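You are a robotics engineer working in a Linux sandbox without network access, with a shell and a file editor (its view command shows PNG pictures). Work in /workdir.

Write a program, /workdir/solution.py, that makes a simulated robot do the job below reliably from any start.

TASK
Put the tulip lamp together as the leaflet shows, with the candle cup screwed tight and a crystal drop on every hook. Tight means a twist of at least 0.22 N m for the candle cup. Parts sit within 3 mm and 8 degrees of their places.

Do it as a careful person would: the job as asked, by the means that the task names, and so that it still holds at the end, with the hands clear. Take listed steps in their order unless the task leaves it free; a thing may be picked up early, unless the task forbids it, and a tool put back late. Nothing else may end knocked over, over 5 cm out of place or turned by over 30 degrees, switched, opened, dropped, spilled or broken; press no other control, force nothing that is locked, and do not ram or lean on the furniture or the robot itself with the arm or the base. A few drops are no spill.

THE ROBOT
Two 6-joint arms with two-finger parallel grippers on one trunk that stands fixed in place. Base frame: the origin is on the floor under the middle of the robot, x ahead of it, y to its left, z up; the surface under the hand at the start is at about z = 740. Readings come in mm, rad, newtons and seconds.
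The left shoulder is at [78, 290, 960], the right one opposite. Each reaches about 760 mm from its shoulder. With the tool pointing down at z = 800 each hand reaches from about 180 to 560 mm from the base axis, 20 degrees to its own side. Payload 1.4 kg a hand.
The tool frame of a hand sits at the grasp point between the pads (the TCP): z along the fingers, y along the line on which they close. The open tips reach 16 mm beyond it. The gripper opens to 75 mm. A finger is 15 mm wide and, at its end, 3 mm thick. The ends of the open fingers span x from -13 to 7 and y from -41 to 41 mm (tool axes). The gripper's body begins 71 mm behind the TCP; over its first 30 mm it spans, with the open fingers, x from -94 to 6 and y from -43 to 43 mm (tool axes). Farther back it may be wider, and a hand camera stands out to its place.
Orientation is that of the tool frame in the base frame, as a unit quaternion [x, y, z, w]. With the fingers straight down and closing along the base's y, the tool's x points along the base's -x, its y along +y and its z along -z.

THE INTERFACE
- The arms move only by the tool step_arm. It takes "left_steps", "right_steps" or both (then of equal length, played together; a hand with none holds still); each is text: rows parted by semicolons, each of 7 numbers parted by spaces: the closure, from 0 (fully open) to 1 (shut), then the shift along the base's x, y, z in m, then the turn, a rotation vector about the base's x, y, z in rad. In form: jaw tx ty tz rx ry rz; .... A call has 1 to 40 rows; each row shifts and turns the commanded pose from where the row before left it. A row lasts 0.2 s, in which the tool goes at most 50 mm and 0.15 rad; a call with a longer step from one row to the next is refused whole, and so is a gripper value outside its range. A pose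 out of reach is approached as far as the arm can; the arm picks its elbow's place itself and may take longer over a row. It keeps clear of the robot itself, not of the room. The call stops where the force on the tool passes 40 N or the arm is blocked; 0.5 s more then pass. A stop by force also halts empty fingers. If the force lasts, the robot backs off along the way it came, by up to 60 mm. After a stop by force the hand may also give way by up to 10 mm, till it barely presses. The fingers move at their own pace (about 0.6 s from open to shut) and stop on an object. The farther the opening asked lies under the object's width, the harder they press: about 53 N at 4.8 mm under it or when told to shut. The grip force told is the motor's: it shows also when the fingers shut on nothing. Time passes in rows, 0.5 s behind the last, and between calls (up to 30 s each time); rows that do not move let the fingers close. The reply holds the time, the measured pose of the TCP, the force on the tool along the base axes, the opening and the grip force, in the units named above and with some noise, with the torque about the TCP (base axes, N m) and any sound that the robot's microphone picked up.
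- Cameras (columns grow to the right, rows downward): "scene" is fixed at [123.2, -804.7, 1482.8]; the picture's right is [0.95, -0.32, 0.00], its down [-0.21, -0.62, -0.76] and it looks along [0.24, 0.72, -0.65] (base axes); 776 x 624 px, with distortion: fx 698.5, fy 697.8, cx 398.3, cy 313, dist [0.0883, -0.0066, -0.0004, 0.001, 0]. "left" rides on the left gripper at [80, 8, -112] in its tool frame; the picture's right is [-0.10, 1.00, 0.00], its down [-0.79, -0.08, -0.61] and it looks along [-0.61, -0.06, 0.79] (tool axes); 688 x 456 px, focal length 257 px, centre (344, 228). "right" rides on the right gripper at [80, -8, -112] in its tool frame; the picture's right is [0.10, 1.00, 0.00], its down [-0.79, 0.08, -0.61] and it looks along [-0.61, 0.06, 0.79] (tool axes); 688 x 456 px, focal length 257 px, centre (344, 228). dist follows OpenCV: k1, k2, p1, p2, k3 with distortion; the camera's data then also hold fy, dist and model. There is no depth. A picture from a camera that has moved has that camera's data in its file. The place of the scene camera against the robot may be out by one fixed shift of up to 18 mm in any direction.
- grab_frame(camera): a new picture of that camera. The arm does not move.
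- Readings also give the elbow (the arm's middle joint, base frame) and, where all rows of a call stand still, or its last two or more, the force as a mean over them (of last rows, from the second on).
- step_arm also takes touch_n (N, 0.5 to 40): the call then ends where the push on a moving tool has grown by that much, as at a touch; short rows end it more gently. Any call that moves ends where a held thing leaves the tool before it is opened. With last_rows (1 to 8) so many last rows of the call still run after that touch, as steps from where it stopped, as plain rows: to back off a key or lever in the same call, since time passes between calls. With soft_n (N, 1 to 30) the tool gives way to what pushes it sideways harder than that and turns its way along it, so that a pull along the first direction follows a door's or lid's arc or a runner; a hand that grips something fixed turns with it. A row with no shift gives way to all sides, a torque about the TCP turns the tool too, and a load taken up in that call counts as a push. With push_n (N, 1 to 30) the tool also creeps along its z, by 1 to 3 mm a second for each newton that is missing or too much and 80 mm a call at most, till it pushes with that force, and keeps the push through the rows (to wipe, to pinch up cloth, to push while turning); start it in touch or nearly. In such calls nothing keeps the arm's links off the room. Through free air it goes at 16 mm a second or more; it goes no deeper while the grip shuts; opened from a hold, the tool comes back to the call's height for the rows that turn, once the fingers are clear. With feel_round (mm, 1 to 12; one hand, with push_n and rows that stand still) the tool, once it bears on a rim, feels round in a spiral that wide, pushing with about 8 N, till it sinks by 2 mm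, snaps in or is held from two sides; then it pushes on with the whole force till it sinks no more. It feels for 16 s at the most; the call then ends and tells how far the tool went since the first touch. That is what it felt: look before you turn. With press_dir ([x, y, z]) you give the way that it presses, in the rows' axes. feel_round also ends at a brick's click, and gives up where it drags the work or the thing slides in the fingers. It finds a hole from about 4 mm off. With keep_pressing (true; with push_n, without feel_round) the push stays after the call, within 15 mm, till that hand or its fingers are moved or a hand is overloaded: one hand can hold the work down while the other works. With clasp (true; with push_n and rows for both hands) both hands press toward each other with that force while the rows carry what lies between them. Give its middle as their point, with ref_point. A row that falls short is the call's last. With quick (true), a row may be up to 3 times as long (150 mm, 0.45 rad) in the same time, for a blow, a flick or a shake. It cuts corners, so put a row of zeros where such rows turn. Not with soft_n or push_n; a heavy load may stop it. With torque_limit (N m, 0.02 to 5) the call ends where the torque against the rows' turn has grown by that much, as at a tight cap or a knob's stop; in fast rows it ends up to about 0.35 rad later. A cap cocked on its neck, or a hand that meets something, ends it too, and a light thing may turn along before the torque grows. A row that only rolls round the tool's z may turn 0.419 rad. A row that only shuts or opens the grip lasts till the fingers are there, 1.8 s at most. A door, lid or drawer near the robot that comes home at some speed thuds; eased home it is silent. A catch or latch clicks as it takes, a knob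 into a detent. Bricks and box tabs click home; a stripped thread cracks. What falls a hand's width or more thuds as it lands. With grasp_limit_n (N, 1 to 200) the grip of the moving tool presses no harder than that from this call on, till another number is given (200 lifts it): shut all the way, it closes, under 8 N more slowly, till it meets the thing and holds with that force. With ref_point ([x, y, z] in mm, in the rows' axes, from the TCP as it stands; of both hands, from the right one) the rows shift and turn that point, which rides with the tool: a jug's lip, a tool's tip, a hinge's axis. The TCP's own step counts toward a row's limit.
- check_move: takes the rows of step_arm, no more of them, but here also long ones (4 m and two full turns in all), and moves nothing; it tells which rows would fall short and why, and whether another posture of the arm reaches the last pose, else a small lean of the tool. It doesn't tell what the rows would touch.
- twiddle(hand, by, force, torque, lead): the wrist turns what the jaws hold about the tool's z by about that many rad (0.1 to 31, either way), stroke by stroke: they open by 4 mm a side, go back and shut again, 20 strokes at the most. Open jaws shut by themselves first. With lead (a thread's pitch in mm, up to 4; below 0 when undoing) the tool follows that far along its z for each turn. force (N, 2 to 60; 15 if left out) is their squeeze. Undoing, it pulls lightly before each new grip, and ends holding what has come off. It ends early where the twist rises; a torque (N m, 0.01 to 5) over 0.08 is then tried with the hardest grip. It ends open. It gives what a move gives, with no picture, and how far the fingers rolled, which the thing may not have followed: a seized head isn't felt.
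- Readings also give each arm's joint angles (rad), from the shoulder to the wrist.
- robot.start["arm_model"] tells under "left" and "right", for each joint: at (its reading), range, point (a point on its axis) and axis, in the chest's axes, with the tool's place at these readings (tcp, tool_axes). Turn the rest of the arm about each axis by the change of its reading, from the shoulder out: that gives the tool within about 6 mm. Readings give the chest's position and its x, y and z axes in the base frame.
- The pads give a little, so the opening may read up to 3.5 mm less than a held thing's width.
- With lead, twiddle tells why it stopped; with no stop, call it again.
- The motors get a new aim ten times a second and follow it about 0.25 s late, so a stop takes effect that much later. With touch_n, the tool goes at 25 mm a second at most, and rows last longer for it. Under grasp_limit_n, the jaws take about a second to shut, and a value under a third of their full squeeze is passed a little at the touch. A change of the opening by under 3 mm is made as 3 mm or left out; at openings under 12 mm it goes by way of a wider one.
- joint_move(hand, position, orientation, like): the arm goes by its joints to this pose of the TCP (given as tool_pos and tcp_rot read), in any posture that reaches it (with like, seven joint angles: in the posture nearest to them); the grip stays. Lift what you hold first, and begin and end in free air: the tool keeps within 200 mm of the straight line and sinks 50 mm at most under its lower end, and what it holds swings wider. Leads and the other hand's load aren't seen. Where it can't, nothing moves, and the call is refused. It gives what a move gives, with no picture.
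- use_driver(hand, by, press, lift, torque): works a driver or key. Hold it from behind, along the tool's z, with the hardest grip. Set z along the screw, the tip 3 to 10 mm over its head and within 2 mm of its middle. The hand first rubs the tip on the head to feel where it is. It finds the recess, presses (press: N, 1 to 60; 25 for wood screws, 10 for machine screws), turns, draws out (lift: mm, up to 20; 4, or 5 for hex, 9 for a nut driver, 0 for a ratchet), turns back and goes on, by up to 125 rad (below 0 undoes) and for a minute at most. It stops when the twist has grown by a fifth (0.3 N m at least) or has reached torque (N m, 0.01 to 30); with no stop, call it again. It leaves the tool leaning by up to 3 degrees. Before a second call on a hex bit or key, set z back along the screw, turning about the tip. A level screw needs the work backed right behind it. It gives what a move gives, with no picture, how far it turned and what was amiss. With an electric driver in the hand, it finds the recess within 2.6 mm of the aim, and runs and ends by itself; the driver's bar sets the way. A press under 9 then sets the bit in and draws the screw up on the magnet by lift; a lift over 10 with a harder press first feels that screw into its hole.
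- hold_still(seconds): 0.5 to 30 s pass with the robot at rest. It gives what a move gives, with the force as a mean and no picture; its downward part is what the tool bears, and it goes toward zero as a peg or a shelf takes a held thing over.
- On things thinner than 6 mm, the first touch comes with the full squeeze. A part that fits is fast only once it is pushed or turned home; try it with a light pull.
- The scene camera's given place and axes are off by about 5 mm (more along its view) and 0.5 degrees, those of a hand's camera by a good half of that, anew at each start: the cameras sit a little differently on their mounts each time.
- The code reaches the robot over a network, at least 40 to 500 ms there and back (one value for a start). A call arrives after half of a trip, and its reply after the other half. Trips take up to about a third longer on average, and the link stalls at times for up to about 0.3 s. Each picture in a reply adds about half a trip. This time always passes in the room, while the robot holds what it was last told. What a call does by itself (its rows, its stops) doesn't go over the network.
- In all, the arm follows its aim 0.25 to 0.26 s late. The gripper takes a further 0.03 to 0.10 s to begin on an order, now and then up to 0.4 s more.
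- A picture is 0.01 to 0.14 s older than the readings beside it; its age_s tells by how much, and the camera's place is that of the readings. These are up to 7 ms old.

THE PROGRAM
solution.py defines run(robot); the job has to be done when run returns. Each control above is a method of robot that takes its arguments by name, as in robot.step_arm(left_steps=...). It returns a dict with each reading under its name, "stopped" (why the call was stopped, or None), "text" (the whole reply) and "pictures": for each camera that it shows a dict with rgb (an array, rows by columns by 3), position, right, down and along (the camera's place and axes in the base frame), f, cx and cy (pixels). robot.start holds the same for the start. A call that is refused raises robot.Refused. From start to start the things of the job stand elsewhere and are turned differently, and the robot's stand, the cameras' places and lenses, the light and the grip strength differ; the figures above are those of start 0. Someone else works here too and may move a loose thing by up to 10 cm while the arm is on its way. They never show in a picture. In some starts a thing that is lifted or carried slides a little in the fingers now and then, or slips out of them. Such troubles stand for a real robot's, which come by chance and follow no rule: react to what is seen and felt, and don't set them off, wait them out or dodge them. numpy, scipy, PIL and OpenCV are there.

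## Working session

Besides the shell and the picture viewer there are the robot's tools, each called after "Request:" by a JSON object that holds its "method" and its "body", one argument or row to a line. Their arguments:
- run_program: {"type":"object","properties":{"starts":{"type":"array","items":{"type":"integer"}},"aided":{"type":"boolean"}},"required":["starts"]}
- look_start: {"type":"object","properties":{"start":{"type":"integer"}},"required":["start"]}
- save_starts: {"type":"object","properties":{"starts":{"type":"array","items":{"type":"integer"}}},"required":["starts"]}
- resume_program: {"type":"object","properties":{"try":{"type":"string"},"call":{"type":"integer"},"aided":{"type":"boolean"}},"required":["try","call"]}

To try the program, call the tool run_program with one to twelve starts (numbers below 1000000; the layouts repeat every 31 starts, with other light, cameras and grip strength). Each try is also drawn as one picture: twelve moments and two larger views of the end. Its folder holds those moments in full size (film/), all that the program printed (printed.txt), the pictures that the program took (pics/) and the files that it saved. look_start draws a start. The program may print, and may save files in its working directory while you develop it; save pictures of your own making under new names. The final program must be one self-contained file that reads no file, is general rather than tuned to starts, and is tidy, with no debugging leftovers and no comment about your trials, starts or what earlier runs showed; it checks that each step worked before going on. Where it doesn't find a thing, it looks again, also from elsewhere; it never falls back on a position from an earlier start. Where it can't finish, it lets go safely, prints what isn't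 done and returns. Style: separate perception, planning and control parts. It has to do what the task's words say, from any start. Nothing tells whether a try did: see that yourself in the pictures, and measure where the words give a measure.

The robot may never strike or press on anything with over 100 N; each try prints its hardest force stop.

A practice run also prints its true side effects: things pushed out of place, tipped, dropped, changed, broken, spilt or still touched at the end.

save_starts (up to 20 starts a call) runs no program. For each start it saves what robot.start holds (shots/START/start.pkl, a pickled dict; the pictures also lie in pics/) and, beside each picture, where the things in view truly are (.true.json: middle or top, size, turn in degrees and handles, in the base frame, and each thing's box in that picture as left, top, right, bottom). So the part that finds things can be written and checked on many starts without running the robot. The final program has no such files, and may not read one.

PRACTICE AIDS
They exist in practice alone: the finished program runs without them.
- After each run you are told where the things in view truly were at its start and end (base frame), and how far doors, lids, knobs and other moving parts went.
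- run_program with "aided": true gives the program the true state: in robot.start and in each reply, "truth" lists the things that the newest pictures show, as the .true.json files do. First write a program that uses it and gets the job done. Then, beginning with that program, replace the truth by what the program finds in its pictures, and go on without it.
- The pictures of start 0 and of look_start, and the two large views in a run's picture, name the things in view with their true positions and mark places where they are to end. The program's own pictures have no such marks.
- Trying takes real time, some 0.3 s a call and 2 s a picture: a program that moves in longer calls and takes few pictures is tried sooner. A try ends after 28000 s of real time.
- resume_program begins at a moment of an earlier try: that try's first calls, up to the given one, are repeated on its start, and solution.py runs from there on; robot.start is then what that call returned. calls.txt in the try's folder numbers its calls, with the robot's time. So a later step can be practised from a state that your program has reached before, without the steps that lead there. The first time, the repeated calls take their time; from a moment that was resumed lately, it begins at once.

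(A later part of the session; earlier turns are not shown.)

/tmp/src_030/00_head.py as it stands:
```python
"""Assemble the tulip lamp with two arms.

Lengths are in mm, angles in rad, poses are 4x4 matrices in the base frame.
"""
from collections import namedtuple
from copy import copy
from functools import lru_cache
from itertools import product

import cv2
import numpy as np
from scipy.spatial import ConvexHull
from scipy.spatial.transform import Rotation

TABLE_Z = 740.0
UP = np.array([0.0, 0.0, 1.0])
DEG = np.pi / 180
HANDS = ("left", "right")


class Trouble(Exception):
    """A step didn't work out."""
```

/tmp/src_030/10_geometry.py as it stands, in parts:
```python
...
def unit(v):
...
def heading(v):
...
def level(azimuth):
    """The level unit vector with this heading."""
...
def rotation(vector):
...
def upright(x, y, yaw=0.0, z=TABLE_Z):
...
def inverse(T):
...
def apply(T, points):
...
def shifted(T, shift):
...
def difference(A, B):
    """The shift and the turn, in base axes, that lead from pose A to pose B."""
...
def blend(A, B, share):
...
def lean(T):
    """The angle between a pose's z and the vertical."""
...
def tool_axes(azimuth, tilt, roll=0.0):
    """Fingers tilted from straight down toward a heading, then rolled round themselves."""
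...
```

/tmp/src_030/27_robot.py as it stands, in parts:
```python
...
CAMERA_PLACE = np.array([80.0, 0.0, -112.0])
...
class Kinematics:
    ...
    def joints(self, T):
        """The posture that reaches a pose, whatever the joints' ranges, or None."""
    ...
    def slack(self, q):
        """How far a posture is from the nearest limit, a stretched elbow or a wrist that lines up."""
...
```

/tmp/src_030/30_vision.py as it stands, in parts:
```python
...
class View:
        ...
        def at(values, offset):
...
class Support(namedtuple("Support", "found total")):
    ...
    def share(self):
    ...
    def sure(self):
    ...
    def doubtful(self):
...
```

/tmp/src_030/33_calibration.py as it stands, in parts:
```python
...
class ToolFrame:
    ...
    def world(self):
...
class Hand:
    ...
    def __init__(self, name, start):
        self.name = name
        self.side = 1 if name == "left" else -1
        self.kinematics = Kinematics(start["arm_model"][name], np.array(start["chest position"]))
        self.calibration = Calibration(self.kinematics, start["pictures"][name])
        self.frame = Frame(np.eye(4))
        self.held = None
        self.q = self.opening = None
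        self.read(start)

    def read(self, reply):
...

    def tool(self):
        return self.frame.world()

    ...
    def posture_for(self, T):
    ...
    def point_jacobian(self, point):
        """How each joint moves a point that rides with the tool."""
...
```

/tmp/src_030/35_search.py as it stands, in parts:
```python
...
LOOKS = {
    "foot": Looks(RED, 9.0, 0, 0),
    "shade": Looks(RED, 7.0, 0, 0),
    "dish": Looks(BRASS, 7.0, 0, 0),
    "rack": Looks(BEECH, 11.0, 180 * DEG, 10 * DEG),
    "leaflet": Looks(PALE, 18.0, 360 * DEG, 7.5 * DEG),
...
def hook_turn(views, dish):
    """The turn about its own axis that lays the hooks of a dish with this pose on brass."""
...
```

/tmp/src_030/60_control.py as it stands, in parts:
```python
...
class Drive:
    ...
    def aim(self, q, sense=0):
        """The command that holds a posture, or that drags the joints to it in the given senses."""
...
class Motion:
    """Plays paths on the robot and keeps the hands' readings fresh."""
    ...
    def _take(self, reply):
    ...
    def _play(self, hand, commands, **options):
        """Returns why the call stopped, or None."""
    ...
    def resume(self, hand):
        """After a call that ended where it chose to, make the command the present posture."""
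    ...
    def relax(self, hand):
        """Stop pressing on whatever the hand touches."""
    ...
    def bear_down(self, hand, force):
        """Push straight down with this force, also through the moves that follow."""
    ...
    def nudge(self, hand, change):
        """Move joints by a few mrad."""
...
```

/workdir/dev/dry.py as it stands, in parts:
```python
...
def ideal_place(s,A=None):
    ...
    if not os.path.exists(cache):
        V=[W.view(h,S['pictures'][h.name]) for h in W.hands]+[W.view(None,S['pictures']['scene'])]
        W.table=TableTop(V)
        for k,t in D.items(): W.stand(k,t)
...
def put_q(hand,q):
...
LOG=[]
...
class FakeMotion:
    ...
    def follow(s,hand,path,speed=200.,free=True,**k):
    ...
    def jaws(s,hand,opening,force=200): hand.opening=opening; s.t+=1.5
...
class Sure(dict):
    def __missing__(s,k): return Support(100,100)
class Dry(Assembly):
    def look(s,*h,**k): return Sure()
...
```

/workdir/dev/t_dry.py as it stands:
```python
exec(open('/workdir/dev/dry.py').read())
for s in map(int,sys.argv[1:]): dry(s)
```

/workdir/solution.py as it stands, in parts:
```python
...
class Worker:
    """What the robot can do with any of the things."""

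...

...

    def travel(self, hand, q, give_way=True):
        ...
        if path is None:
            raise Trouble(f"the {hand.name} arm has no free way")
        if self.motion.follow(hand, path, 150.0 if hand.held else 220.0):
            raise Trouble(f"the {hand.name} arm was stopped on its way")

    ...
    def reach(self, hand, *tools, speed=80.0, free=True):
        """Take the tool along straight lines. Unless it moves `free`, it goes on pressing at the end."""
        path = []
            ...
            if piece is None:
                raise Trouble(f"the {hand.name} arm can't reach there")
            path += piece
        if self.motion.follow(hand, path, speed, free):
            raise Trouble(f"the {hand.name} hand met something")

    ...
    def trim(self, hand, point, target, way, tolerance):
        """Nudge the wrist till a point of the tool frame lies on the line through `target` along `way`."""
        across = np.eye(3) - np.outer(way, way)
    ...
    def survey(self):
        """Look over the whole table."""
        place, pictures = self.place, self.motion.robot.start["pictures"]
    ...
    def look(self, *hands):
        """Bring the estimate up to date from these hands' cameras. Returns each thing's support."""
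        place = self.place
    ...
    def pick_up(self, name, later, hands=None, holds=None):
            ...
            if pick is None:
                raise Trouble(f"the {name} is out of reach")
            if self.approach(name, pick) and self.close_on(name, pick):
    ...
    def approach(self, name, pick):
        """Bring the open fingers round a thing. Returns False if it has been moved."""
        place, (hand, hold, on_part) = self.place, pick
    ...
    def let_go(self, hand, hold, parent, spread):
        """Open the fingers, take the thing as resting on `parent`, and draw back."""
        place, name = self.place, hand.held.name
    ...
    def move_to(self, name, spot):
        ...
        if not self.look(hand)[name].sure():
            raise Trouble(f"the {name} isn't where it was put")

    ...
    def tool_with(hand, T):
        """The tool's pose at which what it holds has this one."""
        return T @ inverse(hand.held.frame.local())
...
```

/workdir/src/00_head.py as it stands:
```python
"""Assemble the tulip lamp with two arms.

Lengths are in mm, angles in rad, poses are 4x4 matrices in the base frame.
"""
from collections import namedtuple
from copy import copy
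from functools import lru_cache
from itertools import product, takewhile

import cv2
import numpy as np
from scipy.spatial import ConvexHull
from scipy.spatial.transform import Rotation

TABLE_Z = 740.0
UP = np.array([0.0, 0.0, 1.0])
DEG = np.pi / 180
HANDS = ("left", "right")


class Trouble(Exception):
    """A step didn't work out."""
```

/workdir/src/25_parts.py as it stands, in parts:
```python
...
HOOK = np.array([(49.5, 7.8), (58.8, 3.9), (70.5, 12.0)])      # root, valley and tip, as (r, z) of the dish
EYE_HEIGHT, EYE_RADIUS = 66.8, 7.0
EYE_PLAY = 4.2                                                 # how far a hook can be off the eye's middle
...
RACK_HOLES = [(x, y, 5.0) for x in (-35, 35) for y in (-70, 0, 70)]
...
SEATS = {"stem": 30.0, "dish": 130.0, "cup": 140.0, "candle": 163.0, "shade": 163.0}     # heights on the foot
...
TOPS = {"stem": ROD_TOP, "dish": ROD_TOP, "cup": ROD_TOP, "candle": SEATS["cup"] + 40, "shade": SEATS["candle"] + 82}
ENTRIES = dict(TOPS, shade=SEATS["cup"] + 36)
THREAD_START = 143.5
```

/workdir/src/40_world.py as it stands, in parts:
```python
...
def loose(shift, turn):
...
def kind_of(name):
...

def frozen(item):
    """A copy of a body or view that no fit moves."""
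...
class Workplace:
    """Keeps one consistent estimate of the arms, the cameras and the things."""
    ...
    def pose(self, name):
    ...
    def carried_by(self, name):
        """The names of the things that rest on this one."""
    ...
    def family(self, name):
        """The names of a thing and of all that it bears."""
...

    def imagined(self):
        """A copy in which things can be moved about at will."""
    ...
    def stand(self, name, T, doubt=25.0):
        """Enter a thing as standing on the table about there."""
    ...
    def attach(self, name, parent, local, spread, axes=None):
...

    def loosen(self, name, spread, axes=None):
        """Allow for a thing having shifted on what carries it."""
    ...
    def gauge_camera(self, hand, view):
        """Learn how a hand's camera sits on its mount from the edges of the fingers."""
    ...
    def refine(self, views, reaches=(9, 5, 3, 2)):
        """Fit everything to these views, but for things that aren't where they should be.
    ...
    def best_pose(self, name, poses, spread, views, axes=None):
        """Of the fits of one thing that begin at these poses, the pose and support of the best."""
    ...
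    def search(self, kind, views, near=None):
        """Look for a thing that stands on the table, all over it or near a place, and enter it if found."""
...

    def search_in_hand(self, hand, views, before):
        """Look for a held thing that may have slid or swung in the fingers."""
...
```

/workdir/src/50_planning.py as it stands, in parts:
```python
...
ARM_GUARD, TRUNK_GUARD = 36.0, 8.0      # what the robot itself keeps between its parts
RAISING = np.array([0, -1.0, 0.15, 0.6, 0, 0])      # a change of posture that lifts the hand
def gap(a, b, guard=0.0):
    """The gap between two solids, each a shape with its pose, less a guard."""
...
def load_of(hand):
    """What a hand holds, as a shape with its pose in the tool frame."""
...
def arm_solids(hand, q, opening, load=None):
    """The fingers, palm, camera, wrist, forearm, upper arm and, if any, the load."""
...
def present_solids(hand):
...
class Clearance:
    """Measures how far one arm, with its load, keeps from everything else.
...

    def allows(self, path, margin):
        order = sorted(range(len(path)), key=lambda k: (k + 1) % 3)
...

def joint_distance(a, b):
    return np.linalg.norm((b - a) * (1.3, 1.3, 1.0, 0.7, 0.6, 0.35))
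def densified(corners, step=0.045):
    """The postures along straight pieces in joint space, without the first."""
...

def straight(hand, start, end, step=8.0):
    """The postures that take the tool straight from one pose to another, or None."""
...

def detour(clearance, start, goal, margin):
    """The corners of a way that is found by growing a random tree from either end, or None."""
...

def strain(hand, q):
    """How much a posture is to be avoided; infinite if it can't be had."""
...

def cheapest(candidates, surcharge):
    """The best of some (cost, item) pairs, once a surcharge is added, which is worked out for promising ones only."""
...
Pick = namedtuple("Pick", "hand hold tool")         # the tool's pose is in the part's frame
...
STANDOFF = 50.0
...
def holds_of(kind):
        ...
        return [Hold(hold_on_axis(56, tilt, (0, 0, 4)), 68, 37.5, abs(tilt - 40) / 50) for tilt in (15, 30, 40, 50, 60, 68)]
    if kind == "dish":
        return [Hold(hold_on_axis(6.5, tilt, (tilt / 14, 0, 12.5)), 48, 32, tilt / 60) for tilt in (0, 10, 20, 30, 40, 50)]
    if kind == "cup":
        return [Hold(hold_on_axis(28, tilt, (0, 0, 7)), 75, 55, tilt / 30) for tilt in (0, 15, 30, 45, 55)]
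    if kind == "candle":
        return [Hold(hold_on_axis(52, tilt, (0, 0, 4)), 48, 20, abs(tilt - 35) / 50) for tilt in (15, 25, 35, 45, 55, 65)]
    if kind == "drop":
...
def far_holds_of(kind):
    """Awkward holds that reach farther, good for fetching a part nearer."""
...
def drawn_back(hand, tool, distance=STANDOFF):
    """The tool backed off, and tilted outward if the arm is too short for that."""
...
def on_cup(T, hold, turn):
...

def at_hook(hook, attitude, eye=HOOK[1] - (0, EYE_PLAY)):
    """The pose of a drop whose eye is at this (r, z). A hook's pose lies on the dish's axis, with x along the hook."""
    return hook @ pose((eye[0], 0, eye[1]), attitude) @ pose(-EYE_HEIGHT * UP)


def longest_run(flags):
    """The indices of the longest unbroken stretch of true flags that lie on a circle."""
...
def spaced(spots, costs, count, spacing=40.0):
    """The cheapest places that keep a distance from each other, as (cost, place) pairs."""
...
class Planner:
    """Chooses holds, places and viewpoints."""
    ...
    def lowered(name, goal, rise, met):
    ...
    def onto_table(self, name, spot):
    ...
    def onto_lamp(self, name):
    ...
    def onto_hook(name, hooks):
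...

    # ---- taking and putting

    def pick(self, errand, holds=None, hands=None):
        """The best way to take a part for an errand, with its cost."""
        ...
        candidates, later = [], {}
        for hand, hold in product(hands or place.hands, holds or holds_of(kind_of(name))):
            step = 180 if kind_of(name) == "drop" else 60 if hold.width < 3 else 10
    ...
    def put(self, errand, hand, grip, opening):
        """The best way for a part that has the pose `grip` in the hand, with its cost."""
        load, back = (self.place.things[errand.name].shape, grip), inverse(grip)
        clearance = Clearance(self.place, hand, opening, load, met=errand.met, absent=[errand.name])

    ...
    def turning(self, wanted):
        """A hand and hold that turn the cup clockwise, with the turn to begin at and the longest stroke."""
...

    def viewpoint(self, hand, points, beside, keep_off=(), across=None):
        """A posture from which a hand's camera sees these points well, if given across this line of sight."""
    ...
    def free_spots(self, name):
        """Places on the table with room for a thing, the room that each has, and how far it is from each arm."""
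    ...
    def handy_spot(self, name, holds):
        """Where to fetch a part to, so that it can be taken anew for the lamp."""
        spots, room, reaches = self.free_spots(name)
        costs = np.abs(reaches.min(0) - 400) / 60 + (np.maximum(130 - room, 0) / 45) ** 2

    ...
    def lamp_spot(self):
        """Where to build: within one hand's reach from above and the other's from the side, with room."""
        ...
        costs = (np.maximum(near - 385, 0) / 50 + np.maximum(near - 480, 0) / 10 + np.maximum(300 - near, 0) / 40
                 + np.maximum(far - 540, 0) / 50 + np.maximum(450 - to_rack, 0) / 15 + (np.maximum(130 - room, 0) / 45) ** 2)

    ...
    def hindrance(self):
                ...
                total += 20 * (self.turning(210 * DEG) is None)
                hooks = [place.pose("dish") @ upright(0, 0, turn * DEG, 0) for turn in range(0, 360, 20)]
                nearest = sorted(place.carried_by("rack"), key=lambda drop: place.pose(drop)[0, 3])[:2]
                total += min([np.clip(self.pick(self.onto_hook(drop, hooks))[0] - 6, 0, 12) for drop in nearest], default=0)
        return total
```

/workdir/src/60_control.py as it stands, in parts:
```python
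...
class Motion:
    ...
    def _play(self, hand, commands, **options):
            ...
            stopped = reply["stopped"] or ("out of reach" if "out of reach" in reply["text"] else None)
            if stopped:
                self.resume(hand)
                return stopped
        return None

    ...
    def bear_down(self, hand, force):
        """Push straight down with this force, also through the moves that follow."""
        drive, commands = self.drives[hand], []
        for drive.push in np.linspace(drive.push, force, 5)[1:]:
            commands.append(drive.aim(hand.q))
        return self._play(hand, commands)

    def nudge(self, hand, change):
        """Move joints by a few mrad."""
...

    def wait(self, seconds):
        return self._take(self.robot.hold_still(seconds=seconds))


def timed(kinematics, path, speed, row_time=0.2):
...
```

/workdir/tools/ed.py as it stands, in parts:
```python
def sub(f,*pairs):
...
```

```bash
cd /workdir; cat > src/70_skills.py <<'E'
# ======================================================================
# Skills: moving, looking, taking and leaving
# ======================================================================

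# Where the left hand looks over the table from, and where it rests: x, y, z, then heading and tilt in degrees.
SURVEY = [(300, 170, 1010, -30, 8), (440, 330, 1000, -20, 20), (330, 330, 1040, 12, 14), (250, 400, 1000, -10, 5)]
SECOND_SURVEY = [(470, 150, 1050, -25, 30), (520, 300, 1060, 10, 35), (400, 460, 1020, 5, 20), (290, 260, 980, -45, 0)]
RESTS = [SURVEY[-1], (215, 460, 1040, 35, 10), (420, 440, 1100, 15, 40), (130, 490, 1060, 70, 10), (480, 300, 1130, 0, 55)]
GRIP_FORCES = {"shade": 25, "candle": 20, "drop": 25}            # N; the other parts get the full squeeze


def posture_at(hand, stop):
    x, y, z, azimuth, tilt = stop
    return hand.kinematics.joints(pose((x, y * hand.side, z), tool_axes(azimuth * DEG * hand.side, tilt * DEG)))


def posture(hand, tool):
    q = hand.posture_for(tool)
    if hand.kinematics.slack(q) <= 0:
        raise Trouble(f"the {hand.name} arm can't reach there")
    return q


class Worker:
    """What the robot can do with any of the things."""

    def __init__(self, robot):
        self.place = Workplace(robot)
        self.planner = Planner(self.place)
        self.motion = Motion(robot, self.place.hands)

    # ---- moving

    def travel(self, hand, *tools):
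        """Go to the first of these poses through free air. The other arm makes way for all of them."""
        other, postures = self.place.other(hand), [posture(hand, tool) for tool in tools]
        needed = [solid for q in postures for solid in arm_solids(hand, q, hand.opening, load_of(hand))]
        if min(gap(a, b, ARM_GUARD) for a in needed for b in present_solids(other)) < 12 or not self.go(hand, postures[0]):
            self.park(other, needed)
            if not self.go(hand, postures[0]):
                raise Trouble(f"the {hand.name} arm has no free way")

    def go(self, hand, q, room=0.0, keep_off=()):
        """Go round everything as it stands to a posture, if that has this much room. Returns whether it did."""
        beside = present_solids(self.place.other(hand))
        if Clearance(self.place, hand, hand.opening, load_of(hand), other_arm=beside + list(keep_off))(q, room) < room:
            return False
        if joint_distance(hand.q, q) < 0.02:
            return True
        path = route(Clearance(self.place, hand, hand.opening, load_of(hand), other_arm=beside), q)
        if path is not None and self.motion.follow(hand, path, 150.0 if hand.held else 220.0):
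            raise Trouble(f"the {hand.name} arm was stopped on its way")
        return path is not None

    def park(self, hand, keep_off=()):
        """Put a hand out of the way. Returns whether it did."""
        return any(self.go(hand, posture_at(hand, stop), 12, keep_off) for stop in RESTS)

    def reach(self, hand, *tools, speed=80.0, free=True):
        """Take the tool along straight lines. Unless it moves `free`, it goes on pressing at the end."""
        path = []
        for start, end in zip((hand.tool(),) + tools, tools):
            path += [posture(hand, tool) for tool in straight(start, end)]
        if self.motion.follow(hand, path, speed, free):
            raise Trouble(f"the {hand.name} hand met something")

    def withdraw(self, hand, distance=STANDOFF):
        self.reach(hand, drawn_back(hand, hand.tool(), distance))

    def trim(self, hand, point, target, way, tolerance, nudges=5):
        """Nudge the wrist till a point of the tool frame lies on the line through `target` along `way`."""
        across, drive = np.eye(3) - np.outer(way, way), self.motion.drives[hand]
        bias = drive.bias
        for count in range(nudges + 1):
            here = apply(hand.tool(), point)
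            error = across @ (target - here)
            if np.linalg.norm(error) < tolerance:
                return
            if np.linalg.norm(error) < 8 and count < nudges:
                change = np.linalg.lstsq(across @ hand.point_jacobian(here)[:, 3:5], error, rcond=None)[0]
                self.motion.nudge(hand, np.r_[0, 0, 0, np.clip(change, -0.012, 0.012), 0])
        drive.bias = bias                                       # the hand is probably in touch with something

    # ---- looking

    def views_from(self, stops):
        """What each hand's camera sees from those of the stops that it can get to, and the scene."""
        views = []
        for hand in self.place.hands:
            self.park(self.place.other(hand))
            views += [self.place.view(hand) for stop in stops if self.go(hand, posture_at(hand, stop), 20)]
        return views + [self.place.view()]

    def survey(self):
        """Look over the whole table."""
        place, pictures = self.place, self.motion.robot.start["pictures"]
        views = []
        if place.table is None:
            views = [place.view(hand, pictures[hand.name]) for hand in place.hands] + [place.view(None, pictures["scene"])]
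            for hand, view in zip(place.hands, views):
                place.gauge_camera(hand, view)
        for hand in place.hands:
            self.motion.jaws(hand, 0)
        for hand in place.hands:
            self.park(hand)
            place.gauge_camera(hand, place.view(hand))
        for stops in (SURVEY, SECOND_SURVEY):
            views += self.views_from(stops)
            place.survey(views)
            if set(LOOKS) <= set(place.things):
                return
        missing = [kind for kind in LOOKS if kind not in place.things and kind not in ("leaflet", "block")]
        if missing:
            raise Trouble("not in sight: " + ", ".join(missing))

    def look(self, *hands):
        """Bring the estimate up to date from these hands' cameras. Returns each thing's support."""
        place = self.place
        for hand in place.hands:
            if hand.held:
                place.loosen(hand.held.name, (1.5, 0.4, 1.5, 0.015, 0.04, 0.015), np.eye(4))
        views = [place.view(hand) for hand in hands]
        support = place.refine(views)
        astray = [name for name, body in place.things.items() if body.frame.parent is None and support[name].doubtful()]
        found = [name for name in astray if place.search(name, views, place.pose(name)[:3, 3])]
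        found += [hand for hand in hands if hand.held and support[hand.held.name].share() < 0.45
                  and place.search_in_hand(hand, views, support[hand.held.name])]
        if found:
            support = place.refine(views)
        return support

    def watch(self, hand, points, way):
        """Put the other hand where its camera sees these points from the side, while this one goes its way."""
        other, tool = self.place.other(hand), self.tool_with(hand, way.goal)
        later = (arm_solids(hand, posture(hand, tool), hand.opening, load_of(hand))
                 + arm_solids(hand, posture(hand, drawn_back(hand, tool, 35)), hand.hold.opening))
        sight = np.mean(points, axis=0) - apply(hand.tool(), CAMERA_PLACE)
        q = self.planner.viewpoint(other, np.array(points), present_solids(hand), later, sight)
        if q is not None:
            self.go(other, q)

    def views_of(self, point, radius):
        """What each hand's camera can see of the space round a point."""
        place, views = self.place, []
        points = point + radius * np.array([level(k * np.pi / 2) for k in range(4)] + [0 * UP])
        for hand in place.hands:
            q = self.planner.viewpoint(hand, points, present_solids(place.other(hand)))
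            if q is not None and self.go(hand, q):
                views.append(place.view(hand))
        return views

    def seek(self, name):
        """Find a thing again: near where it was last, or else anywhere."""
        place, last = self.place, self.place.pose(name)[:3, 3]
        for stops in (None, SURVEY, SECOND_SURVEY):
            views = self.views_from(stops) if stops else self.views_of(np.r_[last[:2], TABLE_Z + 50], 70) + [place.view()]
            place.refine(views)
            if place.relocate(name, views, None if stops else last):
                place.refine(views)
                return
        raise Trouble(f"the {name} is nowhere to be seen")

    # ---- taking

    def pick_up(self, errand, holds=None):
        """Take a part and lift it clear, unless it is held already. Returns the hand."""
        place, name = self.place, errand.name
        for _ in range(4):
            if place.holder(name):
                return place.holder(name)
            pick = self.planner.pick(errand, holds)[1]
            if pick is None:
                raise Trouble(f"the {name} is out of reach")
            if self.approach(name, pick, [shifted(place.pose(name) @ pick.tool, 30 * UP)]):
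                self.close_on(name, pick)
                self.lift(pick.hand)
        raise Trouble(f"the {name} keeps being moved")

    def approach(self, name, pick, onward=()):
        """Bring the open fingers round a thing. Returns False if it has been moved."""
        place, (hand, hold, on_part) = self.place, pick
        planned = place.pose(name)
        tool, hand.hold = planned @ on_part, hold
        self.motion.jaws(hand, hold.opening)
        self.travel(hand, drawn_back(hand, tool), tool, *onward)
        for distance in (14, 0):
            if not self.look(hand)[name].sure():
                raise Trouble(f"the {name} isn't where it was")
            if np.linalg.norm((place.pose(name) @ on_part - planned @ on_part)[:3, 3]) > 12:
                self.reach(hand, drawn_back(hand, tool))
                return False
            tool = place.pose(name) @ on_part
            self.reach(hand, drawn_back(hand, tool, distance))
        self.trim(hand, np.zeros(3), tool[:3, 3], tool[:3, 2], 1.8, nudges=3)
        return True

    def close_on(self, name, pick):
        place, (hand, hold, on_part) = self.place, pick
        self.motion.jaws(hand, 0, GRIP_FORCES.get(kind_of(name), 200))
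        if not hand.grips():
            raise Trouble(f"the fingers missed the {name}")
        grip = inverse(hand.tool()) @ place.pose(name)
        grip[1, 3] -= (grip @ on_part)[1, 3]
        hand.held = place.things[name]
        place.attach(name, hand.frame, hold.scoop @ grip, loose(1.0, 0.02))

    def lift(self, hand):
        """Raise what a hand holds till it is free, and see that it has come along."""
        name = hand.held.name
        self.reach(hand, shifted(hand.tool(), self.planner.rise_to_clear(name) * UP))
        if not self.look(hand)[name].sure():
            raise Trouble(f"the {name} doesn't sit in the hand as it should")

    # ---- leaving

    @staticmethod
    def tool_with(hand, T):
        """The tool's pose at which what it holds has this one."""
        return T @ inverse(hand.held.frame.local())

    def carry(self, errand, hand):
        """Bring what a hand holds to the start of the best way to its place. Returns that way."""
        way = self.planner.put(errand, hand, hand.held.frame.local(), hand.hold.opening)[1]
        if way is None:
            self.put_aside(hand)
            raise Trouble(f"the {errand.name} has to be taken anew")
        self.travel(hand, self.tool_with(hand, way.start), self.tool_with(hand, way.goal))
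        return way

    def let_go(self, hand, parent, spread):
        """Open the fingers, take the thing as resting on `parent`, and draw back."""
        place, name = self.place, hand.held.name
        T = place.pose(name)
        if parent is None:
            place.stand(name, T, 3.0)
        else:
            place.attach(name, place.things[parent].frame, inverse(place.pose(parent)) @ T, spread)
        hand.held = None
        self.motion.jaws(hand, hand.hold.opening)
        self.motion.relax(hand)
        self.withdraw(hand, 35)

    def set_down(self, errand, hand):
        """Leave what a hand holds on the table or in the rack."""
        way = self.carry(errand, hand)
        self.look(hand)
        self.reach(hand, self.tool_with(hand, way.start), speed=40.0)
        self.reach(hand, self.tool_with(hand, shifted(way.goal, -1.5 * UP)), speed=40.0, free=False)
        self.let_go(hand, "rack" if "rack" in errand.met else None, loose(1.5, 0.05))
        if not self.look(hand)[errand.name].sure():
            raise Trouble(f"the {errand.name} isn't where it was put")

    def move_to(self, name, spot, holds=None):
        """Stand a part at another place on the table."""
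        errand = self.planner.onto_table(name, spot)
        self.set_down(errand, self.pick_up(errand, holds))

    def put_aside(self, hand):
        errand = self.planner.aside(hand)
        if errand is None:
            raise Trouble(f"there is nowhere to put the {hand.held.name}")
        self.set_down(errand, hand)

    def back_out(self):
        """Free the hands from whatever they were at."""
        for hand in self.place.hands:
            self.motion.bear_down(hand, 0)
            if hand.held:
                self.reach(hand, *(self.tool_with(hand, T) for T in self.planner.way_out(hand.held.name)), speed=40.0)
            elif hand.hold:
                self.motion.jaws(hand, max(hand.hold.opening, hand.opening))
                if Clearance(self.place, hand, hand.opening)(hand.q) < 12:
                    self.withdraw(hand)
E
cat > src/80_job.py <<'E'
# ======================================================================
# The job
# ======================================================================

class Assembly(Worker):
    """The steps of the leaflet."""

    HOVER = 7.0
    TIGHT, AMPLY_TIGHT = 0.33, 0.45     # N m over the wrist's own friction; 0.22 is asked for

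    def on_axis(self, height, turn=0.0):
        return self.place.pose("foot") @ upright(0, 0, turn, height)

    def set_foot(self):
        if self.place.holder("foot"):
            self.put_aside(self.place.holder("foot"))
        spot = self.planner.lamp_spot()
        if spot is None:
            raise Trouble("there is no place to build the lamp")
        if np.linalg.norm(spot - self.place.pose("foot")[:3, 3]) > 20:
            self.move_to("foot", spot)

    def look_at_lamp(self, hand, planned):
        """Look with both cameras; the part must still be in the hand, and the lamp where it was."""
        support, foot = self.look(*self.place.hands), self.place.pose("foot")
        if not support["foot"].sure() or np.abs(foot - planned)[:2, 3].max() > 15:
            raise Trouble("the lamp has been moved")
        if support[hand.held.name].doubtful():
            raise Trouble(f"the {hand.held.name} doesn't sit in the hand as it should")

    # ---- parts that go on the lamp's axis

    def fit(self, name):
        """Put a part on the lamp and see that it sits there."""
        place, seat = self.place, THREAD_START if name == "cup" else SEATS[name]
        if not self.sits(name, seat):
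            hand, turn = self.bring(name)
            self.enter(name, hand, turn)
            self.reach(hand, self.tool_with(hand, self.on_axis(seat - 2, turn)), speed=50.0, free=False)
            self.let_go(hand, "foot", (1, 1, 3, 0.02, 0.02, 0.05))
            if not (self.look(*place.hands)[name].sure() and self.sits(name, seat)):
                raise Trouble(f"the {name} doesn't sit in its place")

    def sits(self, name, seat):
        T = inverse(self.on_axis(seat)) @ self.place.pose(name)
        return (name in self.place.carried_by("foot") and np.hypot(*T[:2, 3]) < 3 and -5 < T[2, 3] < 2.5
                and lean(T) < 6 * DEG)

    def bring(self, name):
        """Take a part and hold it over the lamp, watched by the other hand. Returns the hand and the part's turn."""
        if not self.place.holder(name) and self.planner.pick(self.planner.onto_lamp(name))[1] is None:
            self.fetch(name)
        hand = self.pick_up(self.planner.onto_lamp(name))
        way = self.carry(self.planner.onto_lamp(name), hand)
        self.watch(hand, [self.on_axis(ENTRIES[name] + z)[:3, 3] for z in (-25, -5, 10, 30)], way)
        return hand, heading((inverse(self.place.pose("foot")) @ way.goal)[:, 0])

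    def fetch(self, name):
        """Move a part to where it is easier to take."""
        holds = holds_of(name) + far_holds_of(name)
        spot = self.planner.handy_spot(name, holds)
        if spot is None:
            raise Trouble(f"the {name} is out of reach")
        self.move_to(name, spot, holds)

    def enter(self, name, hand, turn):
        """Line a held part up with the lamp's axis and lower it a little past the entry."""
        place, foot, entry = self.place, self.place.pose("foot"), ENTRIES[name]
        self.look_at_lamp(hand, foot)
        for _ in range(4):
            heights = [z + self.HOVER for z in (TOPS[name], entry) if TABLE_Z + z < place.pose(name)[2, 3]]
            self.reach(hand, *(self.tool_with(hand, self.on_axis(z, turn)) for z in heights + [entry + self.HOVER]), speed=50.0)
            for _ in range(3):
                self.look_at_lamp(hand, foot)
                before, sinking = hand.q, hand.point_jacobian(place.pose(name)[:3, 3])[:, 1]
                self.trim(hand, hand.held.frame.local()[:3, 3], self.on_axis(entry)[:3, 3], unit(sinking), 0.5)
                if np.abs(hand.q - before).max() < 0.004:
                    break
            sink = (entry - 8 + TABLE_Z - place.pose(name)[2, 3]) / sinking[2]
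            self.motion.follow(hand, [hand.q + [0, sink, 0, 0, 0, 0]], 20.0, free=False)
            self.look_at_lamp(hand, foot)
            if place.pose(name)[2, 3] < TABLE_Z + entry - 3.5:
                return
        raise Trouble(f"the {name} doesn't go on")

    # ---- turning the cup

    def get_round_cup(self, angle):
        """Bring a hand to the cup to turn it. Returns the hand, the turn it is at and the stroke it can make."""
        place = self.place
        for _ in range(3):
            plan = self.planner.turning(angle)
            if plan is None:
                raise Trouble("no hand can turn the cup")
            hand, hold, start, stroke = plan
            tools = [on_cup(place.pose("cup"), hold, turn) for turn in np.linspace(start, start - stroke, 5)]
            if self.approach("foot", Pick(hand, hold, inverse(place.pose("foot")) @ tools[0]), tools[1:]):
                return hand, start, stroke
        raise Trouble("the lamp keeps being moved")

    def swing(self, hand, start, end, speed=300.0, free=False):
        """Take the hand round the cup from one turn to another."""
        T = self.place.pose("cup")
        turns = np.linspace(start, end, int(abs(end - start) / 0.1) + 2)[1:]
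        self.reach(hand, *(on_cup(T, hand.hold, turn) for turn in turns), speed=speed, free=free)

    def grip_cup(self, hand):
        self.motion.jaws(hand, 0)
        if not hand.grips():
            raise Trouble("the fingers missed the cup")

    def release_cup(self, hand, turned_by):
        """Open the fingers and see how the lamp stands. Returns how far it has turned more than expected."""
        place = self.place
        self.motion.jaws(hand, hand.hold.opening)
        place.stand("foot", place.pose("foot") @ upright(0, 0, turned_by, 0), 3.0)
        views = [place.view(hand)]
        place.refine(views)
        extra = hook_turn(views, place.pose("dish"))
        place.stand("foot", place.pose("foot") @ upright(0, 0, extra, 0), 2.0)
        place.loosen("cup", (0, 0, 1, 0, 0, 0))
        place.refine(views, (5, 3, 2))
        return extra

    def screw_cup(self):
        """Run the cup down till the lamp turns along; then bear down on it and tighten it."""
        hand, start, stroke = self.get_round_cup(210 * DEG)
        end, twists = start - stroke, []
        for count in range(int(12 * np.pi / stroke)):
            if count:
                self.swing(hand, end, start, free=True)
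            self.grip_cup(hand)
            self.swing(hand, start, end)
            twists.append(self.motion.twist(hand))
            dragged = abs(self.release_cup(hand, 0.0)) > 10 * DEG
            if (dragged or twists[-1] > np.median(twists) + 0.09) and count * stroke > 3 * np.pi:
                self.swing(hand, end, start - stroke / 4, free=True)
                if self.tighten(hand, start - stroke / 4, end, min(np.median(twists), 0.15)):
                    self.withdraw(hand, 40)
                    return
        raise Trouble("the cup doesn't get tight")

    def tighten(self, hand, start, end, friction):
        self.grip_cup(hand)
        turns, twist = np.arange(start, end, -8 * DEG), 0.0
        for k, (before, after) in enumerate(zip(turns, turns[1:])):
            if k in (0, 5):
                self.motion.bear_down(hand, 18 if k == 0 else 26)
            self.swing(hand, before, after, speed=100.0)
            twist = max(twist, self.motion.twist(hand) - friction)
            if twist > self.AMPLY_TIGHT:
                break
        self.motion.bear_down(hand, 0)
        self.release_cup(hand, 0.0)
        return twist > self.TIGHT

    def turn_lamp(self, angle):
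        """Turn the whole lamp clockwise, the way that tightens the cup."""
        while angle > 12 * DEG:
            hand, start, stroke = self.get_round_cup(angle)
            self.grip_cup(hand)
            self.swing(hand, start, start - stroke, speed=100.0)
            self.release_cup(hand, -stroke)
            self.withdraw(hand, 40)
            angle -= stroke

    # ---- drops

    def hang(self, name):
        """Hang a drop on a free hook and see that it hangs there."""
        place, planner = self.place, self.planner
        if name in place.carried_by("dish"):
            return
        if not place.holder(name):
            self.turn_lamp(planner.turn_for(name))
        hand = self.pick_up(planner.onto_hook(name, map(place.hook, place.free_hooks())))
        way = self.carry(planner.onto_hook(name, map(place.hook, place.free_hooks())), hand)
        number, foot, (valley, tip) = place.hook_near(way.goal), place.pose("foot"), HOOK[1:]
        attitude = (inverse(place.hook(number)) @ way.goal)[:3, :3]

        def eye_at(point):
            return self.tool_with(hand, at_hook(place.hook(number), attitude, point))
        self.watch(hand, apply(place.hook(number), [(r, 0, z) for r, z in (valley, tip, tip + (8, 0), valley - (0, 25))]), way)
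        self.look_at_lamp(hand, foot)
        self.reach(hand, eye_at(tip + (7, 1)), speed=40.0)
        self.look_at_lamp(hand, foot)
        eye, hook = apply(hand.held.frame.local(), EYE_HEIGHT * UP), place.hook(number)
        self.trim(hand, eye, apply(hook, (tip[0], 0, tip[1])), hook[:3, 0], 1.2)
        self.reach(hand, eye_at(tip + (-1, -0.5)), eye_at(valley + (0.5, 0.5)), speed=25.0)
        self.look_at_lamp(hand, foot)
        self.reach(hand, eye_at(valley - (0, EYE_PLAY)), speed=25.0)
        self.let_go(hand, "dish", loose(2, 0.05))
        place.hang(name, number, heading(attitude[:, 0]))
        if not self.look(*place.hands)[name].sure():
            raise Trouble(f"the {name} doesn't hang on its hook")

    # ---- the whole

    def steps(self):
        """Each step's words, what does it, and the thing that it is about."""
        yield "look over the table", self.survey, None
        yield "stand the foot", self.set_foot, "foot"
        for name in ("stem", "dish", "cup"):
            yield f"put the {name} on", partial(self.fit, name), name
        yield "screw the cup tight", self.screw_cup, "cup"
        for _ in RACK_HOLES:
            name = self.planner.next_drop()
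            yield "hang the drops", partial(self.hang, name), name
        for name in ("candle", "shade"):
            yield f"put the {name} in", partial(self.fit, name), name

    def recover(self, name):
        """After a step went wrong, get the hands free and find the lamp and the step's thing again."""
        place = self.place
        self.back_out()
        for each in dict.fromkeys((name, "foot")) if name else ():
            hand = place.holder(each)
            if hand is None:
                self.seek(each)
            elif not self.look(*place.hands)[each].sure():
                self.put_aside(hand)

    def persist(self, step, name, attempts=4):
        """Do a step, starting it anew if it goes wrong. Returns whether it got done."""
        for attempt in range(attempts):
            try:
                if attempt:
                    self.recover(name)
                step()
                return True
            except (Trouble, self.motion.robot.Refused) as trouble:
                print(f"Trouble: {trouble}")
        return False

    def leave(self):
        """End with empty hands, clear of everything."""
        self.back_out()
        for hand in self.place.hands:
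            if hand.held:
                self.put_aside(hand)
        for hand in self.place.hands:
            self.park(hand)


def run(robot):
    assembly = Assembly(robot)
    for words, step, name in assembly.steps():
        if not assembly.persist(step, name):
            print(f"Not done: {words}, and all that comes after it in the leaflet.")
            break
    else:
        print("The lamp is together.")
    assembly.persist(assembly.leave, None, 2)
E
python3 - <<'E'
import sys; sys.path.insert(0,'tools')
from ed import sub
sub('src/00_head.py','import lru_cache','import lru_cache, partial')
sub('src/33_calibration.py','''        self.held = None
''','''        self.held = self.hold = None
''','''    def tool(self):''','''    def grips(self):
        """Whether the fingers stand as they should on the part that they were last sent to."""
        return max(self.hold.width - 5, 0.4) < self.opening < self.hold.width + 3

    def tool(self):''')
sub('src/60_control.py','''            if stopped:
                self.resume(hand)
                return stopped
''','''            lost = hand.held if hand.held and not hand.grips() else None
            if lost:
                lost.frame.seat(lost.frame.world(), loose(0, 0))
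                hand.held = None
            if stopped:
                self.resume(hand)
            if lost:
                raise Trouble(f"the {lost.name} slipped out")
            if stopped:
                return stopped
''','''        drive, commands = self.drives[hand], []
        for drive.push in np.linspace(drive.push, force, 5)[1:]:
            commands.append(drive.aim(hand.q))
        return self._play(hand, commands)
''','''        drive, commands = self.drives[hand], []
        if force != drive.push:
            for drive.push in np.linspace(drive.push, force, 5)[1:]:
                commands.append(drive.aim(hand.q))
            self._play(hand, commands)
''','''
    def wait(self, seconds):
        return self._take(self.robot.hold_still(seconds=seconds))
''','')
sub('src/40_world.py','''    def imagined(self):''','''    def holder(self, name):
        return next((hand for hand in self.hands if hand.held and hand.held.name == name), None)

    def hook(self, number, turn=0.0):
        """A hook's pose, which lies on the dish's axis with x along the hook."""
        return self.pose("dish") @ upright(0, 0, number * 60 * DEG + turn, 0)

    def hook_near(self, drop):
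        return round(heading(apply(inverse(self.pose("dish")) @ drop, EYE_HEIGHT * UP)) / DEG / 60) % 6

    def free_hooks(self):
        return sorted(set(range(6)) - {self.hook_near(self.pose(name)) for name in self.carried_by("dish")})

    def free_holes(self):
        taken = [self.things[name].frame.local()[:3, 3] for name in self.carried_by("rack")]
        return [pose(hole) for hole in RACK_HOLES if all(np.linalg.norm(each - hole) > 20 for each in taken)]

    def imagined(self):''','''    def loosen(self''','''    def hang(self, name, number, turn):
        """Enter a drop as hanging on a hook."""
        local = at_hook(upright(0, 0, number * 60 * DEG, 0), rotation(UP * turn))
        self.attach(name, self.things["dish"].frame, local, (2, 2, 2, 0.05, 0.05, 0.2))

    def loosen(self''','''def frozen(item):''','''def at_hook(hook, attitude, eye=HOOK[1] - (0, EYE_PLAY)):
    """The pose of a drop whose eye is at this (r, z) in a hook's frame."""
    return hook @ pose((eye[0], 0, eye[1]), attitude) @ pose(-EYE_HEIGHT * UP)


def frozen(item):''','''        if kind == "dish":
            T = T @ upright(0, 0, hook_turn(views, T), 0)
''','''        if kind == "dish":
            T = T @ upright(0, 0, hook_turn(views, T), 0)
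        elif kind == "foot" and "dish" in self.family(kind):
            T = upright(T[0, 3], T[1, 3], heading(self.pose(kind)[:, 0]))
            T = T @ upright(0, 0, hook_turn(views, T @ self.things["dish"].frame.local()), 0)
''','''    def search_in_hand(''','''    def relocate(self, name, views, near=None):
        """Look for a thing wherever it may have got to, and enter it if found."""
        kind = kind_of(name)
        if kind == "drop":
            holes = self.free_holes() + [self.things[name].frame.local()] * (name in self.carried_by("rack"))
            hooks = self.free_hooks() + [self.hook_near(self.pose(name))] * (name in self.carried_by("dish"))
            seats = {"rack": holes, "dish": [at_hook(upright(0, 0, k * 60 * DEG, 0), np.eye(3)) for k in hooks]}
        else:
            turn = heading((inverse(self.pose("foot")) @ self.pose(name))[:, 0])
            seats = {"foot": [upright(0, 0, turn, z) for z in np.arange(SEATS[name], ENTRIES[name], 7)] if name in SEATS else []}
        for parent, poses in seats.items():
            T, support = self.best_pose(name, [self.pose(parent) @ each for each in poses], (2, 2, 3, 0.06, 0.06, 0.3), views)
            if support.sure():
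                self.attach(name, self.things[parent].frame, inverse(self.pose(parent)) @ T, loose(1.5, 0.03))
                return True
        return kind in LOOKS and self.search(name, views, near)

    def search_in_hand(''')
s=open('src/50_planning.py').read()
a=s.index('def at_hook('); b=s.index('def longest_run(')
s=s[:a]+s[b:]
a=s.index('def straight('); b=s.index('def detour(')
s=s[:a]+'''def straight(start, end, step=8.0):
    """The poses along the straight way from one to another, without the first."""
    d = difference(start, end)
    count = int(max(np.linalg.norm(d[:3]), 100 * np.linalg.norm(d[3:])) / step) + 1
    return [blend(start, end, k / count) for k in range(1, count + 1)]


'''+s[b:]
a=s.index('    def allows('); b=s.index('def joint_distance(')
s=s[:a].rstrip()+'\n\n\n'+s[b:]
a=s.index('def detour('); b=s.index('def strain(')
s=s[:a]+'''def detour(is_free, start, goal):
    """The corners of a way that is found by growing a random tree from either end, or None."""
    dice, trees = np.random.default_rng(0), [[[start]], [[goal]]]
    for count in range(70):
        target = (start + dice.uniform() * (goal - start) + dice.uniform(0, 0.6) * RAISING
                  + dice.normal(0, (0.3, 0.25, 0.3, 0.4, 0.4, 0.3)))
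        for tree in trees[::1 if count % 2 else -1]:
            branch = min(tree, key=lambda corners: joint_distance(corners[-1], target))
            tree.append(branch + list(takewhile(is_free, densified([branch[-1], target])))[-1:])
            target = tree[-1][-1]
        if joint_distance(trees[0][-1][-1], trees[1][-1][-1]) < 1e-6:
            corners = trees[0][-1] + trees[1][-1][-2::-1]
            for k in range(len(corners) - 2, 0, -1):
                if all(map(is_free, densified([corners[k - 1], corners[k + 1]]))):
                    del corners[k]
            return corners
    return None


def route(clearance, goal):
    """A free way from the present posture to another, or None. It may be as tight as its ends only near them."""
    start = clearance.hand.q
    ends = [(q, clearance(q) - 1.5) for q in (start, goal)]
    plain = [[]] + [vias for lift in (0.12, 0.25, 0.45) for vias in (
        [goal + lift * RAISING], [start + lift * RAISING], [start + lift * RAISING, goal + lift * RAISING])]

    def is_free(margin, q):
        needed = min(margin, *(room + 25 * joint_distance(q, end) for end, room in ends))
        return clearance.hand.kinematics.slack(q) > 0 and clearance(q, needed) >= needed
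    for margin in (22, 12, 6):
        for vias in plain:
            path = densified([start] + vias + [goal])
            if all(is_free(margin, q) for q in path[2::3] + path[0::3] + path[1::3]):
                return path
        corners = margin < 22 and detour(partial(is_free, margin), start, goal)
        if corners:
            return densified(corners)
    return None


'''+s[b:]
open('src/50_planning.py','w').write(s)
sub('src/50_planning.py','''opening, load, met=errand.met, absent=[errand.name])''','''opening, load, ["table"], errand.met, [errand.name])''',
'''    # ---- taking and putting
''','''    def aside(self, hand):
        """The handiest errand that rids a hand of what it holds, or None."""
        place, name = self.place, hand.held.name
        if kind_of(name) == "drop":
            errands = [(0, self.lowered(name, place.pose("rack") @ hole, 30, ["rack"])) for hole in place.free_holes()]
        else:
            spots, room, reaches = self.free_spots(name)
            costs = np.abs(reaches[place.hands.index(hand)] - 440) / 60 + crampedness(room)
            errands = [(cost, self.onto_table(name, spot)) for cost, spot in spaced(spots, costs, 12)]
        return cheapest(errands, lambda errand: self.put(errand, hand, hand.held.frame.local(), hand.hold.opening)[0])[1]

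    def rise_to_clear(self, name):
        """How far to lift a part so that it is free of the table, the rack or the lamp."""
        offset = (self.place.pose(name) - self.place.pose("foot"))[:3, 3]
        if name in TOPS and np.hypot(*offset[:2]) < 25:
            return max(TOPS[name] + 18 - offset[2], 1)
        return np.clip(37 - offset[2], 1, 32)

    def way_out(self, name):
        """The poses through which a held part gets free of the hook, or of whatever else it is at."""
        place, T = self.place, self.place.pose(name)
        if kind_of(name) == "drop":
            hook = place.hook(place.hook_near(T))
            eye = apply(inverse(hook) @ T, EYE_HEIGHT * UP)[::2]
            if np.linalg.norm(eye - HOOK[1]) < 20:
                points = [HOOK[1]] * bool(eye[0] < HOOK[1, 0] + 3) + [HOOK[2] + (2, 1), HOOK[2] + (22, 1)]
                return [at_hook(hook, (inverse(hook) @ T)[:3, :3], point) for point in points]
        return [shifted(T, self.rise_to_clear(name) * UP)]

    # ---- taking and putting
''','''    def viewpoint(''','''    def bare(self):
        """A planner for the workplace without the drops that hang."""
        place = self.place.imagined()
        for name in place.carried_by("dish"):
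            del place.things[name]
        return Planner(place)

    def pick_for_any_hook(self, name):
        """The best way to take a drop, with its cost, were the lamp turned to suit."""
        return self.bare().pick(self.onto_hook(name, [self.place.hook(0, turn * DEG) for turn in range(0, 360, 20)]))

    def next_drop(self):
        """Of the drops that don't hang yet, the nearest one that can be taken."""
        place = self.place
        names = sorted((name for name in place.things if kind_of(name) == "drop" and name not in place.carried_by("dish")),
                       key=lambda name: place.pose(name)[0, 3])
        return next((name for name in names if self.pick_for_any_hook(name)[1]), names[0])

    def turn_for(self, name):
        """How far to turn the lamp clockwise, so that a free hook suits the way in which a drop can be taken."""
        place, pick, bare, step = self.place, self.pick_for_any_hook(name)[1], self.bare(), 10 * DEG
        if pick is None:
            raise Trouble(f"the {name} is out of reach")
        costs = np.array([bare.put(self.onto_hook(name, [place.hook(0, k * step)]), pick.hand, inverse(pick.hold.tool),
                                   pick.hold.opening)[0] for k in range(36)])
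        ease = np.maximum(costs.min() + 1.0 - costs, 0) ** 0.5
        gains = [sum(ease[(6 * number - k) % 36] for number in place.free_hooks()) for k in range(36)]
        return 0.0 if gains[0] > 0.4 else (2 + np.argmax((gains - np.arange(36) / 30)[2:])) * step

    def viewpoint(''','''                hooks = [place.pose("dish") @ upright(0, 0, turn * DEG, 0) for turn in range(0, 360, 20)]
                nearest = sorted(place.carried_by("rack"), key=lambda drop: place.pose(drop)[0, 3])[:2]
                total += min([np.clip(self.pick(self.onto_hook(drop, hooks))[0] - 6, 0, 12) for drop in nearest], default=0)
''','''                total += np.clip(self.pick_for_any_hook(self.next_drop())[0] - 6, 0, 12)
''','''def cheapest(''','''def crampedness(room):
    return (np.maximum(130 - room, 0) / 45) ** 2


def cheapest(''','''/ 60 + (np.maximum(130 - room, 0) / 45) ** 2''','''/ 60 + crampedness(room)''','''/ 15 + (np.maximum(130 - room, 0) / 45) ** 2)''','''/ 15 + crampedness(room))''',
'''    def pick(self, errand, holds=None, hands=None):''','''    def pick(self, errand, holds=None):''','product(hands or place.hands,','product(place.hands,')
s=open('dev/dry.py').read()
a=s.index('class Dry('); 
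s=s[:a]+'''Hand.grips=lambda h:(setattr(h,'opening',h.hold.width),True)[1]
class Dry(Assembly):
    def look(s,*h,**k): return Sure()
    def trim(s,*a,**k): return True
    def release_cup(s,hand,by):
        s.motion.jaws(hand,hand.hold.opening); s.place.stand('foot',s.place.pose('foot')@upright(0,0,by,0)); return 0
    def close_on(s,name,pick):
        z=np.array(pick.hold.tool)
        LOG.append('%s:%s%.0f%s'%(name[:2],pick.hand.name[0].upper(),180-lean(z)/DEG,('/%.0f'%(heading(z[:,2])/DEG) if 'drop' in name else '')+('*' if pick.hold.cost>=2 and 'drop' not in name else '')))
        return super().close_on(name,pick)
    def carry(s,errand,hand):
        w=super().carry(errand,hand)
        if w.cost: LOG[-1]+='+%.1f'%w.cost
        return w
    def turn_lamp(s,a):
        if a: LOG.append('T%.0f'%(a/DEG))
        super().turn_lamp(a)
    def get_round_cup(s,a):
        r=super().get_round_cup(a)
        if r[2]<a-.2 or a>3.3: LOG.append('(%s%.0f %.0f)'%(r[0].name[0].upper(),180-lean(r[0].hold.tool)/DEG,r[2]/DEG))
        return r
def dry(s,shake=None):
    A=ideal_place(s,Dry); A.motion=FakeMotion(A); LOG.clear(); t=time.process_time(); W=A.place
    for h in W.hands: h.opening=0; put_q(h,posture_at(h,SURVEY[-1]))
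    try:
        for words,f,name in list_from(A.steps()):
            if shake: shake(A,words,name)
            f()
            if name=='foot': LOG.append('@%d,%d %.0fc'%(*W.pose('foot')[:2,3],time.process_time()-t))
        A.leave()
    except Trouble as e: LOG.append('FAIL '+str(e))
    except Exception: LOG.append(traceback.format_exc()[-400:].replace('\\n',' '))
    print(s,' '.join(LOG).replace('dr:R55/0','D').replace('dr:R55/-0','D'),'%.0fs %.0fc'%(A.motion.t,time.process_time()-t),flush=True); return A
def list_from(g):
    next(g); return g
'''
open('dev/dry.py','w').write(s)
E
tools/dry 5 13 14 26 19 11
```

```text
5 fo:L60 @484,-120 23c st:L50 di:R40 cu:L45 (R15 190) D D D T180 D D T60 (R0 40) dr:R55/15 ca:L55 sh:L50* sh:R28 599s 106c
11 fo:R30 @379,15 13c st:R40 di:L10 cu:L15 (L0 210) D T60 D T60 D T60 D T60 D D ca:L65 sh:L28 589s 117c
13 fo:R60 @484,210 24c st:R60 di:R40* di:R50 cu:L30 (L0 210) D T60 D T60 D T60 D T60 D T60 D ca:L45 sh:L28 663s 91c
14 fo:L30 @379,14 44c st:L40 di:L10 cu:L0 (L0 210) dr:R48/-30+0.5 dr:L55/-30+0.5 T30 dr:L55/-15 T60 D T60 D T300 (L0 230) dr:L55/0 ca:L45 sh:L28 635s 166c
19 fo:R30 @395,119 111c st:R60 di:L30 !withd:1,finger,arm0 cu:L0 (L0 210) dr:R48/0 T90 D D T120 D D T120 D ca:L35 sh:L50* sh:L28 601s 199c
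26 fo:L45 @379,14 14c st:L40 di:L10 cu:L0 (L0 210) D T90 D D dr:L55/0 T120 D D ca:L35 sh:L28 550s 116c
```

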